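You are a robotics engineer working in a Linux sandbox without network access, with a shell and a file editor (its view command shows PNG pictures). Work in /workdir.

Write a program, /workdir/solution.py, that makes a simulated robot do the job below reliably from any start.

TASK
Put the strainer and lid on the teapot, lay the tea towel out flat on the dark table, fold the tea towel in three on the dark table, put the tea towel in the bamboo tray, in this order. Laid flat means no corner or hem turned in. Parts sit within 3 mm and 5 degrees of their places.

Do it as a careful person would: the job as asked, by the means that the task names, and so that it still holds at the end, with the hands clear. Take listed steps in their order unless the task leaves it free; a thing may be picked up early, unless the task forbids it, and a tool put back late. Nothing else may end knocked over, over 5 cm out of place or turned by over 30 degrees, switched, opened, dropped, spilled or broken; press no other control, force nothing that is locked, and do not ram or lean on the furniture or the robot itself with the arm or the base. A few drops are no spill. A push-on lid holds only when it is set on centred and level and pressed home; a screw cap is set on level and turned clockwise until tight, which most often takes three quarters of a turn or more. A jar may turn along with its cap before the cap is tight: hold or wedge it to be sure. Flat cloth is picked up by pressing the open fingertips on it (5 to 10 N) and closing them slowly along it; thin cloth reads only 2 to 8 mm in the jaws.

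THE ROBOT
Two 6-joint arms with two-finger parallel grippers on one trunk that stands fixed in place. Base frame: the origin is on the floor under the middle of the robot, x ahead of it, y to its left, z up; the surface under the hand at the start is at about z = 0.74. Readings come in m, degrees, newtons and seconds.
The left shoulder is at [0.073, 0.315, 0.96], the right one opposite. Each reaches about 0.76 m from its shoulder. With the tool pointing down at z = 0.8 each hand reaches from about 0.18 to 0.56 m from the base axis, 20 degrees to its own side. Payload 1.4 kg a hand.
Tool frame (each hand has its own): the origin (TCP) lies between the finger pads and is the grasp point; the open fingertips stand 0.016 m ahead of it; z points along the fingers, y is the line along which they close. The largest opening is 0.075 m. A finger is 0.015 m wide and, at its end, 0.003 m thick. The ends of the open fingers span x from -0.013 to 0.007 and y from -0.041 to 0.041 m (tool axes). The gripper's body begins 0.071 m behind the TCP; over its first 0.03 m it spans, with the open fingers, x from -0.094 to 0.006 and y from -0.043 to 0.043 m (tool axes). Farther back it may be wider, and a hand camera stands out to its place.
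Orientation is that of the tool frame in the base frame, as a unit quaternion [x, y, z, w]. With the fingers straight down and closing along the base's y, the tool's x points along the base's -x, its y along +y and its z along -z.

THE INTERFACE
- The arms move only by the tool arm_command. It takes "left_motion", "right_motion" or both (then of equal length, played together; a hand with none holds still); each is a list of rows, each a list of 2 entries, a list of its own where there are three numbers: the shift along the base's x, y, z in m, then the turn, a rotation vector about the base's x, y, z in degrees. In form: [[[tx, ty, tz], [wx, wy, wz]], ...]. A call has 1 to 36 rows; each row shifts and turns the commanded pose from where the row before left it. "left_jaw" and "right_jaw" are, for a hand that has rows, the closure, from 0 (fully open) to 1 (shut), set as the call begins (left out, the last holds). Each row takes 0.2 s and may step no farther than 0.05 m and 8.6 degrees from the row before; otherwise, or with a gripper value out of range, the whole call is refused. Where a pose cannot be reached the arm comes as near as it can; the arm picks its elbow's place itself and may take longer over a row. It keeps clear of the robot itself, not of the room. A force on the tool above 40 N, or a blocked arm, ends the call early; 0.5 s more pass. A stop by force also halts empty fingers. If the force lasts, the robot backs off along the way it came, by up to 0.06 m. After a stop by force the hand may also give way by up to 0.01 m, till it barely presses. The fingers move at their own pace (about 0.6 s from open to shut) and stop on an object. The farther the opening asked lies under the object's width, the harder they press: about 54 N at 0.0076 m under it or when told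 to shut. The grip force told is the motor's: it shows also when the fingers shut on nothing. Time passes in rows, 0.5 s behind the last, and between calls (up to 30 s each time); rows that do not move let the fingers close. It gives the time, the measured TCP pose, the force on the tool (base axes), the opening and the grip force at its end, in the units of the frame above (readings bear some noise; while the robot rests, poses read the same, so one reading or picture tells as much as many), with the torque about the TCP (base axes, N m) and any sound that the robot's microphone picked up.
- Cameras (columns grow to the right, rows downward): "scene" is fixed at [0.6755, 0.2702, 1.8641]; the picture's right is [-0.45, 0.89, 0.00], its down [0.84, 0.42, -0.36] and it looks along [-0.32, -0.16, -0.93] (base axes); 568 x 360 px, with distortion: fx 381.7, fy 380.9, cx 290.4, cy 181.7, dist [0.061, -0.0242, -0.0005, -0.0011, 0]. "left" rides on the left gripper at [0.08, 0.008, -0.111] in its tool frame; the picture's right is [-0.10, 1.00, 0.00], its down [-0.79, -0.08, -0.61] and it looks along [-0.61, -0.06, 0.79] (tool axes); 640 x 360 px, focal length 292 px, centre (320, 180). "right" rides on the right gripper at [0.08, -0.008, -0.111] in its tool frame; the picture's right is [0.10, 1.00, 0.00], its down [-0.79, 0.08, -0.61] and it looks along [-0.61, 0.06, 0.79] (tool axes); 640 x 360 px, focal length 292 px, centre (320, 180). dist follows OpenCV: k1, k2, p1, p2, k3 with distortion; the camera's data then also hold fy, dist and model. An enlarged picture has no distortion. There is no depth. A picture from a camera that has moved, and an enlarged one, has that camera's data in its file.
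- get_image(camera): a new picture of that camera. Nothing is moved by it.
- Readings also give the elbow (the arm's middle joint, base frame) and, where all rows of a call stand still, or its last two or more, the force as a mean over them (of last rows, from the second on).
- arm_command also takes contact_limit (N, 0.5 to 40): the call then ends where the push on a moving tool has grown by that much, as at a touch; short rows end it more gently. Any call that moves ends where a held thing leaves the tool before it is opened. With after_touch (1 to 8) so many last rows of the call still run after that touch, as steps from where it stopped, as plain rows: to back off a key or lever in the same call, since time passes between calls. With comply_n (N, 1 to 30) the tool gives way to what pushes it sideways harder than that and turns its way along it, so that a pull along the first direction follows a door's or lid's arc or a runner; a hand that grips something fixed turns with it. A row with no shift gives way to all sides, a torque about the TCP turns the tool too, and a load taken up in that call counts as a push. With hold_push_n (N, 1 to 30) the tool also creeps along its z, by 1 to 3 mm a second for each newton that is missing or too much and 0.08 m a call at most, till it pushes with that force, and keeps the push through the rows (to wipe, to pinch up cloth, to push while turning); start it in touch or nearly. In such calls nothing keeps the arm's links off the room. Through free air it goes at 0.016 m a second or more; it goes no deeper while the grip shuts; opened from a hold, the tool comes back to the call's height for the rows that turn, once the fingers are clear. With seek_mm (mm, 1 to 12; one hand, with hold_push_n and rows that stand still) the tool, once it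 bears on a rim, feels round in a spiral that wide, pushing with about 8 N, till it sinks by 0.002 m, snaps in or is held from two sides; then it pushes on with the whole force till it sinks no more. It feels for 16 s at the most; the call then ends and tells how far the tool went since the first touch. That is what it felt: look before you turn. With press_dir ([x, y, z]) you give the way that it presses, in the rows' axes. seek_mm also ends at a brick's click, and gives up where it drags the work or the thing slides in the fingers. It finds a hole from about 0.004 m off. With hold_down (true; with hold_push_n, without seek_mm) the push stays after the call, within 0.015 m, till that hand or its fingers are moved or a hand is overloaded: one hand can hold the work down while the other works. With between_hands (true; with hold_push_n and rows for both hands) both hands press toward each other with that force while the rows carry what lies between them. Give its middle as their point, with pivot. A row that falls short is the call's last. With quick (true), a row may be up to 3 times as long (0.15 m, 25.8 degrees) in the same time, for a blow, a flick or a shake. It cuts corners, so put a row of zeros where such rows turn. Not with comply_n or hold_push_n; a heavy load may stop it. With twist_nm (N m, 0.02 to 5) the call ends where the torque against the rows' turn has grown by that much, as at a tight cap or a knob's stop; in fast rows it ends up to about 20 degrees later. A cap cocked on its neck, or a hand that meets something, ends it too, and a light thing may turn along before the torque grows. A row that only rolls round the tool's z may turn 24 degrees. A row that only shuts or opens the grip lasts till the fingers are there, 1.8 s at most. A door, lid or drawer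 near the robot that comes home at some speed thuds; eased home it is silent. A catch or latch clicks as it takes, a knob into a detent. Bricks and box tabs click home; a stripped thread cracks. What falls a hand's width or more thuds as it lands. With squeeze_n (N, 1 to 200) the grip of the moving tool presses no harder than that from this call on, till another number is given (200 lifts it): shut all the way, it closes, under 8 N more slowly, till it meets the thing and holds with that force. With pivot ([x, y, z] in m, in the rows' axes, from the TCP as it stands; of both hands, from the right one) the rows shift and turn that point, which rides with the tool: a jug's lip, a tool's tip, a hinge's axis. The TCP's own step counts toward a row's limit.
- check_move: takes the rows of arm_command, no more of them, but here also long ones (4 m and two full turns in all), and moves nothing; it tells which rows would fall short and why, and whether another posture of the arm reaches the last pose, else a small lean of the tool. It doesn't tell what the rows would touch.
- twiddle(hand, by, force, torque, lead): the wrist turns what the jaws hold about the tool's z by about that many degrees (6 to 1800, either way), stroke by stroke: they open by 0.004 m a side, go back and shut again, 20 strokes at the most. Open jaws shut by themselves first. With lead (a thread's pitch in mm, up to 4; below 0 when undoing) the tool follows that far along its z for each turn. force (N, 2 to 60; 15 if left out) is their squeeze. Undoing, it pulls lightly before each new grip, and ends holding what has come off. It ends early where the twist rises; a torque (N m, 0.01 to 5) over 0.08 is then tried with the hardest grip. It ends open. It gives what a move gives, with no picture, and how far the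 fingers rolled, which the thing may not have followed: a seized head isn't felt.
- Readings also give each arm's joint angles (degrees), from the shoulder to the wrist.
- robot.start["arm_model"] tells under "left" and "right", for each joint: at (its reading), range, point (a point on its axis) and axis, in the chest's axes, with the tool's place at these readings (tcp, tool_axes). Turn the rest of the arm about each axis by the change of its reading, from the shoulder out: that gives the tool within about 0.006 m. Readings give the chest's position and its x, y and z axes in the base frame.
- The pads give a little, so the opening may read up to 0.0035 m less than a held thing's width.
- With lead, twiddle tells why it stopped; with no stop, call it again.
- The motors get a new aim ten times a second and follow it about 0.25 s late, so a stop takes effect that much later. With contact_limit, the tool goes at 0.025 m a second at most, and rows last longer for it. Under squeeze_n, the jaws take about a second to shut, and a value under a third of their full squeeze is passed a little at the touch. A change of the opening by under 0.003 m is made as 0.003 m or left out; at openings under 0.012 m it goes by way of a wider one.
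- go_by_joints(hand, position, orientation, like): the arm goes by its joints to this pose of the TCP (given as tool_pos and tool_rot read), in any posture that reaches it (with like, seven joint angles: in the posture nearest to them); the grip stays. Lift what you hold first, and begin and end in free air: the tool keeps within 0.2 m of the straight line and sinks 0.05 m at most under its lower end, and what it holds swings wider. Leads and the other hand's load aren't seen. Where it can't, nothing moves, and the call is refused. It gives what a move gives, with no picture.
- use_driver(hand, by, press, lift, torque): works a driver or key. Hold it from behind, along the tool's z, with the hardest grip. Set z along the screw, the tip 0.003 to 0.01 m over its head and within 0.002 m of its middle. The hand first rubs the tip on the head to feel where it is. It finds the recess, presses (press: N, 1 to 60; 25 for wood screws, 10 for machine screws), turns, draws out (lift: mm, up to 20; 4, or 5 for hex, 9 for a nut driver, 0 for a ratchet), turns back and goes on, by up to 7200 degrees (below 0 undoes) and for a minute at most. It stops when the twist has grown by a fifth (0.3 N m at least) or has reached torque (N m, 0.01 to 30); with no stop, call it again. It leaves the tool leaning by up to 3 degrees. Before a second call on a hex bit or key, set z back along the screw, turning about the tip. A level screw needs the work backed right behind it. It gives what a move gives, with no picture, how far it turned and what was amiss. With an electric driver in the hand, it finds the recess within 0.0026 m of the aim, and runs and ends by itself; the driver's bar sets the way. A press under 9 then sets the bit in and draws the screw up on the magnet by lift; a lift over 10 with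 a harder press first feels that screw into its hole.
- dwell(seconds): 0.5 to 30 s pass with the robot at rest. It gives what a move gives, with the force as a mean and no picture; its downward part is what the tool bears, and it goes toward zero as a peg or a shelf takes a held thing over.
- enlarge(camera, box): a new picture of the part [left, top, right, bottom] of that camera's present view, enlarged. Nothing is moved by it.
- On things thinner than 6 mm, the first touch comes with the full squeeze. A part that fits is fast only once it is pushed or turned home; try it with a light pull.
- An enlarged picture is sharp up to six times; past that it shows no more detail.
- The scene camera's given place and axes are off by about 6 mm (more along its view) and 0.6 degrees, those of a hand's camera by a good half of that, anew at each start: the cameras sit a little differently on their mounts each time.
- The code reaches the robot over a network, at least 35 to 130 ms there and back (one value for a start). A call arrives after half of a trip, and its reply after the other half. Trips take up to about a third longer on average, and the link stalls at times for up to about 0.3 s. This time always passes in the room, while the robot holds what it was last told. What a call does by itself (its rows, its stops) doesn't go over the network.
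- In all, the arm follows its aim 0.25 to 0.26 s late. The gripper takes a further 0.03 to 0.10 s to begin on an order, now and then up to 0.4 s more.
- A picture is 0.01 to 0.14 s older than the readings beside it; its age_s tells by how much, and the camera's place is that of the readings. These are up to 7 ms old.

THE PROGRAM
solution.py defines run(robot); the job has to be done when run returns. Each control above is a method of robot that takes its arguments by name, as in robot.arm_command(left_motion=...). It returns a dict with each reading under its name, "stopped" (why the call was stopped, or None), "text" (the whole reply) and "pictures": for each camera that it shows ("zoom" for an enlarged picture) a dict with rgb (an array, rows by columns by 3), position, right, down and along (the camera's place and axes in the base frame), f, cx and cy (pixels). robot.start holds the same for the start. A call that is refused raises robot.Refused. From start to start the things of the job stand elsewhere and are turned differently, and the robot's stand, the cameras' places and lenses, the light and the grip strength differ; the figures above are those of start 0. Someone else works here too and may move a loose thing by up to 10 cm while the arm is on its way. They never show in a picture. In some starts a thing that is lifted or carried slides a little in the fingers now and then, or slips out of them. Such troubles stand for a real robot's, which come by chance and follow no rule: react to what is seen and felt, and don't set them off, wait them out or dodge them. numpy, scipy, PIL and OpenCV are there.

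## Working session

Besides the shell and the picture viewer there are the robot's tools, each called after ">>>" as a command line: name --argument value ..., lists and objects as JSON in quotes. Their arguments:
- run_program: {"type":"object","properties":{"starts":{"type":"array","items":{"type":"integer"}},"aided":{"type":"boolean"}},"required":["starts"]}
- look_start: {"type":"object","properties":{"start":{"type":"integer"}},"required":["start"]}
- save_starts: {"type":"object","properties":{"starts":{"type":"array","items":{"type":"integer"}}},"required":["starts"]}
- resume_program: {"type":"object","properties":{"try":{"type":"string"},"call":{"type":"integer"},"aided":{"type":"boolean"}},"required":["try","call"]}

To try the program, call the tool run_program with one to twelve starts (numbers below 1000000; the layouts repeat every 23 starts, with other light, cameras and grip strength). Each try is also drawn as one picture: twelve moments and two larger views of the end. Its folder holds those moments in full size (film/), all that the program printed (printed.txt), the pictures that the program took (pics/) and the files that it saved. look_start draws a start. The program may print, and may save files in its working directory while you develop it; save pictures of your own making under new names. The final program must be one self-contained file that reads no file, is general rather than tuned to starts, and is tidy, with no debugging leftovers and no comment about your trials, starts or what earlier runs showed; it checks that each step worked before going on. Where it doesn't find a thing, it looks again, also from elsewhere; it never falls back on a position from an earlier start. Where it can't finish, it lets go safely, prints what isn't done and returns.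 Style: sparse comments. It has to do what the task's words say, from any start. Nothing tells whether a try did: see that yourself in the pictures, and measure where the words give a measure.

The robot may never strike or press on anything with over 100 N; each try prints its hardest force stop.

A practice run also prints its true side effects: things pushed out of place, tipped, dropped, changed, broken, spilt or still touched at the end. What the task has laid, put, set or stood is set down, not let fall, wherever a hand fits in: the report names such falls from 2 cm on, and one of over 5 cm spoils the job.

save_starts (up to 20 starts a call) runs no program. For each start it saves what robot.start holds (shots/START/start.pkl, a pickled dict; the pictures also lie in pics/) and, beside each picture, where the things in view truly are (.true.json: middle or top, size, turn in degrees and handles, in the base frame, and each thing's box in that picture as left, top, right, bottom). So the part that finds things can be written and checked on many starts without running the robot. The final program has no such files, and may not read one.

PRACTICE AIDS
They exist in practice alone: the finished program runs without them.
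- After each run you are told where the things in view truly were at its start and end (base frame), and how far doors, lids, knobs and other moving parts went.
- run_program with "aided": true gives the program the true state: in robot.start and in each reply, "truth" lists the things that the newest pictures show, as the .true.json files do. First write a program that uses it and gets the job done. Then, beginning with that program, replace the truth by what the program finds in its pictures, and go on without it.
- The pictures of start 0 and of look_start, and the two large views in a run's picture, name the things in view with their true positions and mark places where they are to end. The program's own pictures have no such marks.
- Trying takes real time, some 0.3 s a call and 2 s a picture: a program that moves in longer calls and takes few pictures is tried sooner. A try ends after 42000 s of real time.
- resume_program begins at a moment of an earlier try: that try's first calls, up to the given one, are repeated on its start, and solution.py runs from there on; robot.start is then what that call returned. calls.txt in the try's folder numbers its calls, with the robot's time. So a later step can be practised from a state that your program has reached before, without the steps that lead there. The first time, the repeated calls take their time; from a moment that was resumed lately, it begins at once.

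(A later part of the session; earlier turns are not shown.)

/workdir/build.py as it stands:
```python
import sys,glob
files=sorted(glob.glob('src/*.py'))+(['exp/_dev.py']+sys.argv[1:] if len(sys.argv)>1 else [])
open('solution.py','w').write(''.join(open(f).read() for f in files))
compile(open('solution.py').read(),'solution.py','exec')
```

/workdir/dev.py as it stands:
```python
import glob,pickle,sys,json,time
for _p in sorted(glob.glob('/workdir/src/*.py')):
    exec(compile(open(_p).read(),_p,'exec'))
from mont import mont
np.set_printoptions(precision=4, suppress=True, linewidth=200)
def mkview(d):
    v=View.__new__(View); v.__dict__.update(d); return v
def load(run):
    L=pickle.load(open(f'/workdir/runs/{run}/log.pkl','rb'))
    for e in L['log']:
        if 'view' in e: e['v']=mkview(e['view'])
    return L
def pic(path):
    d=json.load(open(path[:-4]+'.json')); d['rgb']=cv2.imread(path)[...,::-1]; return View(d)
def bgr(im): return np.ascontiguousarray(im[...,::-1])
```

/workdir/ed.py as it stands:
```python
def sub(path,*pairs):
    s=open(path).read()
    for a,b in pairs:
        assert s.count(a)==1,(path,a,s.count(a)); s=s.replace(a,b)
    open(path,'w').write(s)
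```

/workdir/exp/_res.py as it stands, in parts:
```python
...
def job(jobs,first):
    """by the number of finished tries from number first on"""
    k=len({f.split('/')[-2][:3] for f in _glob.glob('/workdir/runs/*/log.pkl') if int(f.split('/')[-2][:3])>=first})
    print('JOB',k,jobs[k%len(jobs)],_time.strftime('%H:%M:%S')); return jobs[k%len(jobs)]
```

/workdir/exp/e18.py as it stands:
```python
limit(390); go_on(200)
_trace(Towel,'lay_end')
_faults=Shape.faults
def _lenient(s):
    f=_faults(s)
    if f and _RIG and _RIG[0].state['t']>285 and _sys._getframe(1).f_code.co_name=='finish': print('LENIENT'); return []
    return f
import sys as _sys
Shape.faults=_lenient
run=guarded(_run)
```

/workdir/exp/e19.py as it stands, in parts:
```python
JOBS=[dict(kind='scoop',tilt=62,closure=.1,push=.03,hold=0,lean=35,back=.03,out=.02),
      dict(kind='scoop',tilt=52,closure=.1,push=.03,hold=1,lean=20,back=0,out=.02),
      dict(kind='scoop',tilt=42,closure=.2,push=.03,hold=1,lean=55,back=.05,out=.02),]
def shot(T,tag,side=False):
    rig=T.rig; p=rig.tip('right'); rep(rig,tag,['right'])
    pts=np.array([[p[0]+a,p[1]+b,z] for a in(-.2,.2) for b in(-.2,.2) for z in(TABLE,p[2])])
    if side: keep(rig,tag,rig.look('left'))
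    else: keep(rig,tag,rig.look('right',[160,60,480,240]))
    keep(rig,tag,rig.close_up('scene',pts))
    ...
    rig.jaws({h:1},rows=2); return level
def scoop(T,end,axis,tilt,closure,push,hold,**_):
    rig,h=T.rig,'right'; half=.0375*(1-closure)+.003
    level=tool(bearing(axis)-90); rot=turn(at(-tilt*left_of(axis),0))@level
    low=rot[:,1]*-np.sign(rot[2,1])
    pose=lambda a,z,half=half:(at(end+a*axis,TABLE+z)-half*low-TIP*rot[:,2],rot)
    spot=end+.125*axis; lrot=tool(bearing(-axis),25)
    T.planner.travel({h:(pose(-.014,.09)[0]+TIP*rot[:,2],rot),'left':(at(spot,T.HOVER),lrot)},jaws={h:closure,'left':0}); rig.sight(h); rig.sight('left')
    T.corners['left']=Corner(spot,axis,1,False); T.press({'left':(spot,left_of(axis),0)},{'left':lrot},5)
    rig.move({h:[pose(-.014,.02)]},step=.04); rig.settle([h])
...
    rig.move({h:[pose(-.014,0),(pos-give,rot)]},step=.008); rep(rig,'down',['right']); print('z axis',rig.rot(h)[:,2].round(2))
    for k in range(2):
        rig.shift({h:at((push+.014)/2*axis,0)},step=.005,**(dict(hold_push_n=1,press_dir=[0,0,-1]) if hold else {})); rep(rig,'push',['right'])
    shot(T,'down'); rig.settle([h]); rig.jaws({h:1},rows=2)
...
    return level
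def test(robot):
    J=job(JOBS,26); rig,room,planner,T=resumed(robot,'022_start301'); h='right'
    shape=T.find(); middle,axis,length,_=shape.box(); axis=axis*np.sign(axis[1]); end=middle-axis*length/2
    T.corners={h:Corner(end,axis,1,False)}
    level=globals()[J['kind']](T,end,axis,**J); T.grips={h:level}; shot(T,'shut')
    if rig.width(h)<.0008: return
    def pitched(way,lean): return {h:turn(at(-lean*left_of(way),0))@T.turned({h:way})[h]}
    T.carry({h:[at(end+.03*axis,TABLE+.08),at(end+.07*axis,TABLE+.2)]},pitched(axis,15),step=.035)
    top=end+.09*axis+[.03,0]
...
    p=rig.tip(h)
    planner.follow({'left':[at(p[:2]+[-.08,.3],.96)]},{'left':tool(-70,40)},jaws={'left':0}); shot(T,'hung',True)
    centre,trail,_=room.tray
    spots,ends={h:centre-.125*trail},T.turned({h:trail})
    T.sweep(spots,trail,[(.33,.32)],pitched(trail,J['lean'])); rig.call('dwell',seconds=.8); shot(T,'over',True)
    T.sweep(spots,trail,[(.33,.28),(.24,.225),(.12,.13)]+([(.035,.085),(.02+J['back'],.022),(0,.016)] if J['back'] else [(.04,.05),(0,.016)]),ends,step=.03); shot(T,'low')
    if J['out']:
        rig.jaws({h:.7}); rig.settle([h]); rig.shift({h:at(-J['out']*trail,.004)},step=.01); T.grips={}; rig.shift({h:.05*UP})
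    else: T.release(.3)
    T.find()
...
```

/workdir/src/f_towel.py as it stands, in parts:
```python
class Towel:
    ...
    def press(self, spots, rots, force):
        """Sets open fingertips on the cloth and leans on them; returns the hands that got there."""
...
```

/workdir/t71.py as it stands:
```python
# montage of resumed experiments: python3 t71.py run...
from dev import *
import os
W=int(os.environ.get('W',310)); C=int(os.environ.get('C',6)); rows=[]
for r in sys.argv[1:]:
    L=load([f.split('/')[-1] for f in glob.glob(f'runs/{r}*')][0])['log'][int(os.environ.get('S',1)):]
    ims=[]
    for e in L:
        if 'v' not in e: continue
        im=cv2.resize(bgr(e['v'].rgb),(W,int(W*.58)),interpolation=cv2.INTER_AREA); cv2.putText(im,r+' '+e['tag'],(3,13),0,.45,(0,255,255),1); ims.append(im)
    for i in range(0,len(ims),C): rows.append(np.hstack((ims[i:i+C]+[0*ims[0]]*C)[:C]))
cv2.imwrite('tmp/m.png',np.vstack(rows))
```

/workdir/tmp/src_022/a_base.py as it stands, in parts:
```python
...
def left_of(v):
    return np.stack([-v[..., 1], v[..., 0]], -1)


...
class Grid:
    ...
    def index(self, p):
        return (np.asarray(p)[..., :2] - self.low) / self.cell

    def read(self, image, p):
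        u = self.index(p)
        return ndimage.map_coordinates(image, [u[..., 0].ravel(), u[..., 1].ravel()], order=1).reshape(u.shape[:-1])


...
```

```bash
cd /workdir; python3 - <<'E'
from ed import sub
s=open('exp/e19.py').read()
a=s.index('JOBS='); b=s.index('def shot')
s=s[:a]+'''JOBS=[dict(kind='scoop',tilt=30,closure=.2,push=.03,hold=1,far=.21,lean=45,back=0,out=.02),
      dict(kind='scoop',tilt=45,closure=.2,push=.035,hold=1,far=0,lean=45,back=0,out=.02),]
'''+s[b:]
open('exp/e19.py','w').write(s)
sub('exp/e19.py',("push,hold,**_):","push,hold,far,**_):"),("spot=end+.125*axis;","spot=end+(far or .2)*axis;"),
("; T.press({'left':(spot,left_of(axis),0)},{'left':lrot},5)","; far and T.press({'left':(spot,left_of(axis),0)},{'left':lrot},5)"),
("job(JOBS,26)","job(JOBS,29)"),("centre-.125*trail","centre-.108*trail"),("(.33,","(.32,") if 0 else ("[(.33,.32)]","[(.32,.32)]"),("[(.33,.28),","[(.32,.28),"))
E
python3 build.py exp/_res.py exp/e19.py; python3 t70.py 1 | tail -2
```

```text
[over] t=29.600000000000005  | r: [ 0.662 -0.408  1.06 ] F=[-0.  0.  0.] w=8.0
[low] t=33.20000000000001  | r: [ 0.342 -0.408  0.756] F=[-0.  0.  0.] w=8.0
```

>>> resume_program --try "runs/022_start301" --call 194 --aided true

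```text
start 301: the program ran to its end; ended at 326 s after 37 calls; force stops 0; side effects: none; picture: runs/029_start301/film.png
truly, at the start (base frame, m): teapot middle [0.479, 0.326, 0.778], turned -41.0 degrees; tea strainer middle [0.296, 0.349, 0.77], turned 75.0 degrees; teapot lid middle [0.348, 0.034, 0.757], turned -171.0 degrees; tea towel middle [0.514, -0.111, 0.76], its own corners [[0.525, 0.004, 0.741], [0.471, -0.075, 0.741], [0.538, -0.246, 0.743], [0.532, -0.143, 0.782]], 21% lying open; dark table top [0.535, -0.05, 0.74], turned -90.0 degrees; towel tray top [0.46, -0.41, 0.746], turned -90.0 degrees; bamboo tray middle [0.46, -0.41, 0.751], turned -90.0 degrees
truly, at the end (base frame, m): teapot middle [0.479, 0.326, 0.778], turned -41.0 degrees; tea strainer middle [0.479, 0.326, 0.796], turned 70.0 degrees; teapot lid middle [0.479, 0.325, 0.836], turned -121.0 degrees; tea towel middle [0.463, -0.394, 0.752], its own corners [[0.616, -0.345, 0.762], [0.321, -0.329, 0.749], [0.329, -0.457, 0.747], [0.563, -0.409, 0.747]], 36% lying open; dark table top [0.535, -0.05, 0.74], turned -90.0 degrees; towel tray top [0.46, -0.41, 0.746], turned -90.0 degrees; bamboo tray middle [0.46, -0.41, 0.751], turned -90.0 degrees
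```

>>> resume_program --try "runs/022_start301" --call 194 --aided true

```text
start 301: the program ran to its end; ended at 323 s after 35 calls; force stops 0; side effects: none; picture: runs/030_start301/film.png
truly, at the start (base frame, m): teapot middle [0.479, 0.326, 0.778], turned -41.0 degrees; tea strainer middle [0.296, 0.349, 0.77], turned 75.0 degrees; teapot lid middle [0.348, 0.034, 0.757], turned -171.0 degrees; tea towel middle [0.514, -0.111, 0.76], its own corners [[0.525, 0.004, 0.741], [0.471, -0.075, 0.741], [0.538, -0.246, 0.743], [0.532, -0.143, 0.782]], 21% lying open; dark table top [0.535, -0.05, 0.74], turned -90.0 degrees; towel tray top [0.46, -0.41, 0.746], turned -90.0 degrees; bamboo tray middle [0.46, -0.41, 0.751], turned -90.0 degrees
truly, at the end (base frame, m): teapot middle [0.479, 0.326, 0.778], turned -41.0 degrees; tea strainer middle [0.479, 0.326, 0.796], turned 70.0 degrees; teapot lid middle [0.479, 0.325, 0.836], turned -121.0 degrees; tea towel middle [0.455, -0.394, 0.75], its own corners [[0.605, -0.33, 0.761], [0.311, -0.329, 0.75], [0.306, -0.447, 0.75], [0.6, -0.457, 0.747]], 34% lying open; dark table top [0.535, -0.05, 0.74], turned -90.0 degrees; towel tray top [0.46, -0.41, 0.746], turned -90.0 degrees; bamboo tray middle [0.46, -0.41, 0.751], turned -90.0 degrees
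```

```bash
cd /workdir; for r in runs/029* runs/030*; do echo $r; grep -v 'LOOK 0' $r/log.txt | cut -c1-150 ; done; python3 t71.py 029 030
```

```text
runs/029_start301
JOB 0 {'kind': 'scoop', 'tilt': 30, 'closure': 0.2, 'push': 0.03, 'hold': 1, 'far': 0.21, 'lean': 45, 'back': 0, 'out': 0.02} 02:36:10
    truth [[0.39, 0.191, 0.763], [0.362, -0.092, 0.745], [0.5, -0.107, 0.741], [0.523, 0.182, 0.741]] open 0.34 top 0.764
[down] t=292.6  | r: [ 0.422 -0.089  0.754] F=[-5. -3.  6.] w=59.8
z axis [ 0.05  0.5  -0.87]
[push] t=294.1  | r: [ 0.423 -0.074  0.754] F=[-2. -3.  6.] w=59.8
[push] t=295.7  | r: [ 0.424 -0.051  0.755] F=[-4. -2.  4.] w=59.8
[down] t=295.7  | r: [ 0.424 -0.051  0.755] F=[-4. -2.  4.] w=59.8
    SHUT r z=0.755 F=4 lean=28 open=60 w=3.8 
[shut] t=302.9  | r: [ 0.426 -0.045  0.754] F=[-2. -0.  1.] w=3.8
[hung] t=310.0  | r: [ 0.459 -0.014  1.058] F=[2. 0. 1.] w=3.8
[over] t=314.1  | r: [ 0.656 -0.404  1.05 ] F=[-3.  1. -2.] w=3.8
[low] t=318.0  | r: [ 0.351 -0.405  0.756] F=[ 2. -0.  6.] w=3.7
LOOK 1 t=325 real=591 call=37 area=0.042 box=[0.303 0.152] faults=None 
    truth [[0.616, -0.345, 0.762], [0.321, -0.329, 0.749], [0.329, -0.457, 0.747], [0.563, -0.409, 0.747]] open 0.36 top 0.768
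runs/030_start301
JOB 1 {'kind': 'scoop', 'tilt': 45, 'closure': 0.2, 'push': 0.035, 'hold': 1, 'far': 0, 'lean': 45, 'back': 0, 'out': 0.02} 02:47:03
    truth [[0.39, 0.191, 0.763], [0.362, -0.092, 0.745], [0.5, -0.107, 0.741], [0.523, 0.182, 0.741]] open 0.34 top 0.764
[down] t=289.9  | r: [ 0.421 -0.096  0.761] F=[6. 0. 0.] w=59.6
z axis [ 0.07  0.72 -0.69]
[push] t=291.5  | r: [ 0.423 -0.074  0.761] F=[-3. -1.  3.] w=59.8
[push] t=293.1  | r: [ 0.429 -0.055  0.761] F=[-3. -4.  4.] w=59.8
[down] t=293.1  | r: [ 0.429 -0.055  0.761] F=[-3. -4.  4.] w=59.8
    SHUT r z=0.761 F=4 lean=46 open=60 w=3.6 
[shut] t=300.3  | r: [ 0.424 -0.049  0.755] F=[-1. -1. -0.] w=3.6
[hung] t=307.4  | r: [ 0.453 -0.009  1.058] F=[ 3.  1. -0.] w=3.5
[over] t=311.6  | r: [ 0.656 -0.399  1.05 ] F=[-5.  2. -2.] w=3.5
[low] t=315.4  | r: [ 0.347 -0.402  0.754] F=[-3.  3.  6.] w=3.5
LOOK 1 t=323 real=501 call=35 area=0.041 box=[0.3  0.14] faults=None 
    truth [[0.605, -0.33, 0.761], [0.311, -0.329, 0.75], [0.306, -0.447, 0.75], [0.6, -0.457, 0.747]] open 0.34 top 0.77
```

View /workdir/tmp/m.png

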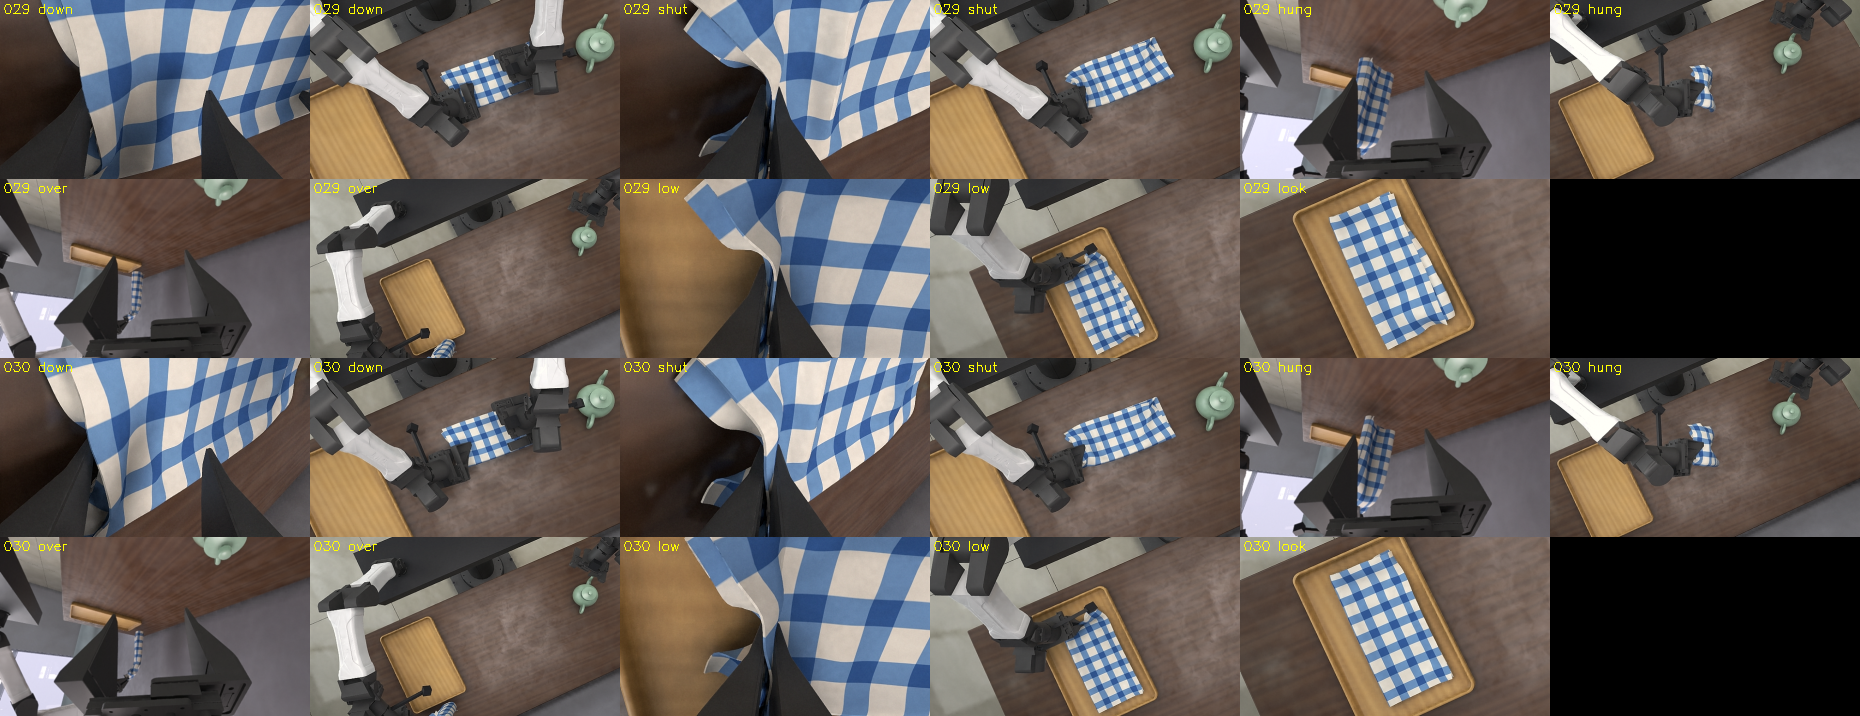

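```bash
cd /workdir; cp -r src tmp/src_030; cat exp/e19.py | sed -n '18,75p'; cat t12.py
```

```text
    rig.jaws({h:1},rows=2); return level
def scoop(T,end,axis,tilt,closure,push,hold,far,**_):
    rig,h=T.rig,'right'; half=.0375*(1-closure)+.003
    level=tool(bearing(axis)-90); rot=turn(at(-tilt*left_of(axis),0))@level
    low=rot[:,1]*-np.sign(rot[2,1])
    pose=lambda a,z,half=half:(at(end+a*axis,TABLE+z)-half*low-TIP*rot[:,2],rot)
    spot=end+(far or .2)*axis; lrot=tool(bearing(-axis),25)
    T.planner.travel({h:(pose(-.014,.09)[0]+TIP*rot[:,2],rot),'left':(at(spot,T.HOVER),lrot)},jaws={h:closure,'left':0}); rig.sight(h); rig.sight('left')
    T.corners['left']=Corner(spot,axis,1,False); far and T.press({'left':(spot,left_of(axis),0)},{'left':lrot},5)
    rig.move({h:[pose(-.014,.02)]},step=.04); rig.settle([h])
    pos=pose(-.014,-.006)[0]; give=rig.arms[h].give(pos,rot,1*UP)
    rig.move({h:[pose(-.014,0),(pos-give,rot)]},step=.008); rep(rig,'down',['right']); print('z axis',rig.rot(h)[:,2].round(2))
    for k in range(2):
        rig.shift({h:at((push+.014)/2*axis,0)},step=.005,**(dict(hold_push_n=1,press_dir=[0,0,-1]) if hold else {})); rep(rig,'push',['right'])
    shot(T,'down'); rig.settle([h]); rig.jaws({h:1},rows=2)
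    rig.settle(['left']); rig.shift({'left':.04*UP},step=.03); T.planner.park(['left'])
    return level
def test(robot):
    J=job(JOBS,29); rig,room,planner,T=resumed(robot,'022_start301'); h='right'
    shape=T.find(); middle,axis,length,_=shape.box(); axis=axis*np.sign(axis[1]); end=middle-axis*length/2
    T.corners={h:Corner(end,axis,1,False)}
    level=globals()[J['kind']](T,end,axis,**J); T.grips={h:level}; shot(T,'shut')
    if rig.width(h)<.0008: return
    def pitched(way,lean): return {h:turn(at(-lean*left_of(way),0))@T.turned({h:way})[h]}
    T.carry({h:[at(end+.03*axis,TABLE+.08),at(end+.07*axis,TABLE+.2)]},pitched(axis,15),step=.035)
    top=end+.09*axis+[.03,0]
    T.carry({h:[at(top,TABLE+.33)]},pitched(unit(top-rig.arms[h].base),min(45,J['lean'])),step=.035)
    p=rig.tip(h)
    planner.follow({'left':[at(p[:2]+[-.08,.3],.96)]},{'left':tool(-70,40)},jaws={'left':0}); shot(T,'hung',True)
    centre,trail,_=room.tray
    spots,ends={h:centre-.108*trail},T.turned({h:trail})
    T.sweep(spots,trail,[(.32,.32)],pitched(trail,J['lean'])); rig.call('dwell',seconds=.8); shot(T,'over',True)
    T.sweep(spots,trail,[(.32,.28),(.24,.225),(.12,.13)]+([(.035,.085),(.02+J['back'],.022),(0,.016)] if J['back'] else [(.04,.05),(0,.016)]),ends,step=.03); shot(T,'low')
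    if J['out']:
        rig.jaws({h:.7}); rig.settle([h]); rig.shift({h:at(-J['out']*trail,.004)},step=.01); T.grips={}; rig.shift({h:.05*UP})
    else: T.release(.3)
    T.find()
run=guarded(test)
# dry run with a fake robot: kinematic only, pictures from the start
from dev import *
import pickle
start=pickle.load(open('shots/0/start.pkl','rb'))
class Fake:
    def __init__(s): s.start=start; s.st=dict(start)
    def arm_command(s,**a):
        st=dict(s.st)
        for h in HANDS:
            if h+'_motion' in a:
                p=np.array(st[h+'_tool_pos']); R=Rotation.from_quat(st[h+'_tool_rot']).as_matrix()
                assert 1<=len(a[h+'_motion'])<=36
                worst=99
                for t,w in a[h+'_motion']:
                    assert norm(t)<=.05 and norm(w)<=8.6,(t,w)
                    p=p+t; R=turn(w)@R; worst=min(worst,s.arms[h].margin(p,R)[1])
                print(h,len(a[h+'_motion']),p.round(3),R[:,2].round(2),'margin',round(worst,1))
                st[h+'_tool_pos']=p.tolist(); st[h+'_tool_rot']=Rotation.from_matrix(R).as_quat().tolist()
        st['stopped']=None; st['text']=''; s.st=st; return st
    def get_image(s,camera): return dict(s.st,pictures=start['pictures'])
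    def enlarge(s,camera,box): return dict(s.st,pictures={'zoom':start['pictures'][camera]})
    def dwell(s,seconds): return s.st
if __name__=='__main__':
    import builtins
    src=open('solution.py').read().replace("with open('log.txt','a') as f: _b.print(*a,**k,file=f)","_b.print(*a,**k)").replace("'log.pkl'","'tmp/log.pkl'").replace("f'ck_","f'tmp/ck_").replace("'moves.txt'","'tmp/moves.txt'").replace("'texts.txt'","'tmp/texts.txt'")
    g={}; exec(compile(src,'solution.py','exec'),g)
    start['truth']=json.load(open('shots/0/pics/000_scene.true.json'))['things']; start['stopped']=None; start['text']=''
    f=Fake(); f.arms={h:Arm(start['arm_model'][h],np.array(start['chest position'])) for h in HANDS}
    g['Rig'].learn=lambda *a,**k:None
    t=time.time(); g['run'](f); print(time.time()-t)
```

```bash
cd /workdir; ls; wc -l src/*.py exp/_dev.py exp/e18.py exp/e19.py
```

```text
build.py
dev.py
ed.py
exp
lg.sh
mont.py
pics
runs
sheet.py
shots
solution.py
src
start0
t1.py
t10.py
t11.py
t12.py
t13.py
t14.py
t15.py
t16.py
t17.py
t18.py
t19.py
t2.py
t20.py
t21.py
t22.py
t23.py
t24.py
t25.py
t26.py
t27.py
t28.py
t29.py
t3.py
t30.py
t31.py
t32.py
t33.py
t34.py
t35.py
t36.py
t37.py
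t38.py
t39.py
t4.py
t40.py
t41.py
t42.py
t43.py
t44.py
t45.py
t46.py
t47.py
t48.py
t49.py
t5.py
t50.py
t51.py
t52.py
t53.py
t54.py
t55.py
t56.py
t57.py
t58.py
t59.py
t6.py
t60.py
t61.py
t62.py
t63.py
t64.py
t65.py
t66.py
t67.py
t68.py
t69.py
t7.py
t70.py
t71.py
t72.py
t8.py
t9.py
t_ik.py
tags.py
tmp
   202 src/a_base.py
   194 src/b_see.py
   189 src/c_rig.py
   223 src/d_room.py
   135 src/e_round.py
   131 src/e_shape.py
   319 src/f_teapot.py
   455 src/f_towel.py
    31 src/z_run.py
   129 exp/_dev.py
    10 exp/e18.py
    55 exp/e19.py
  2073 total
```

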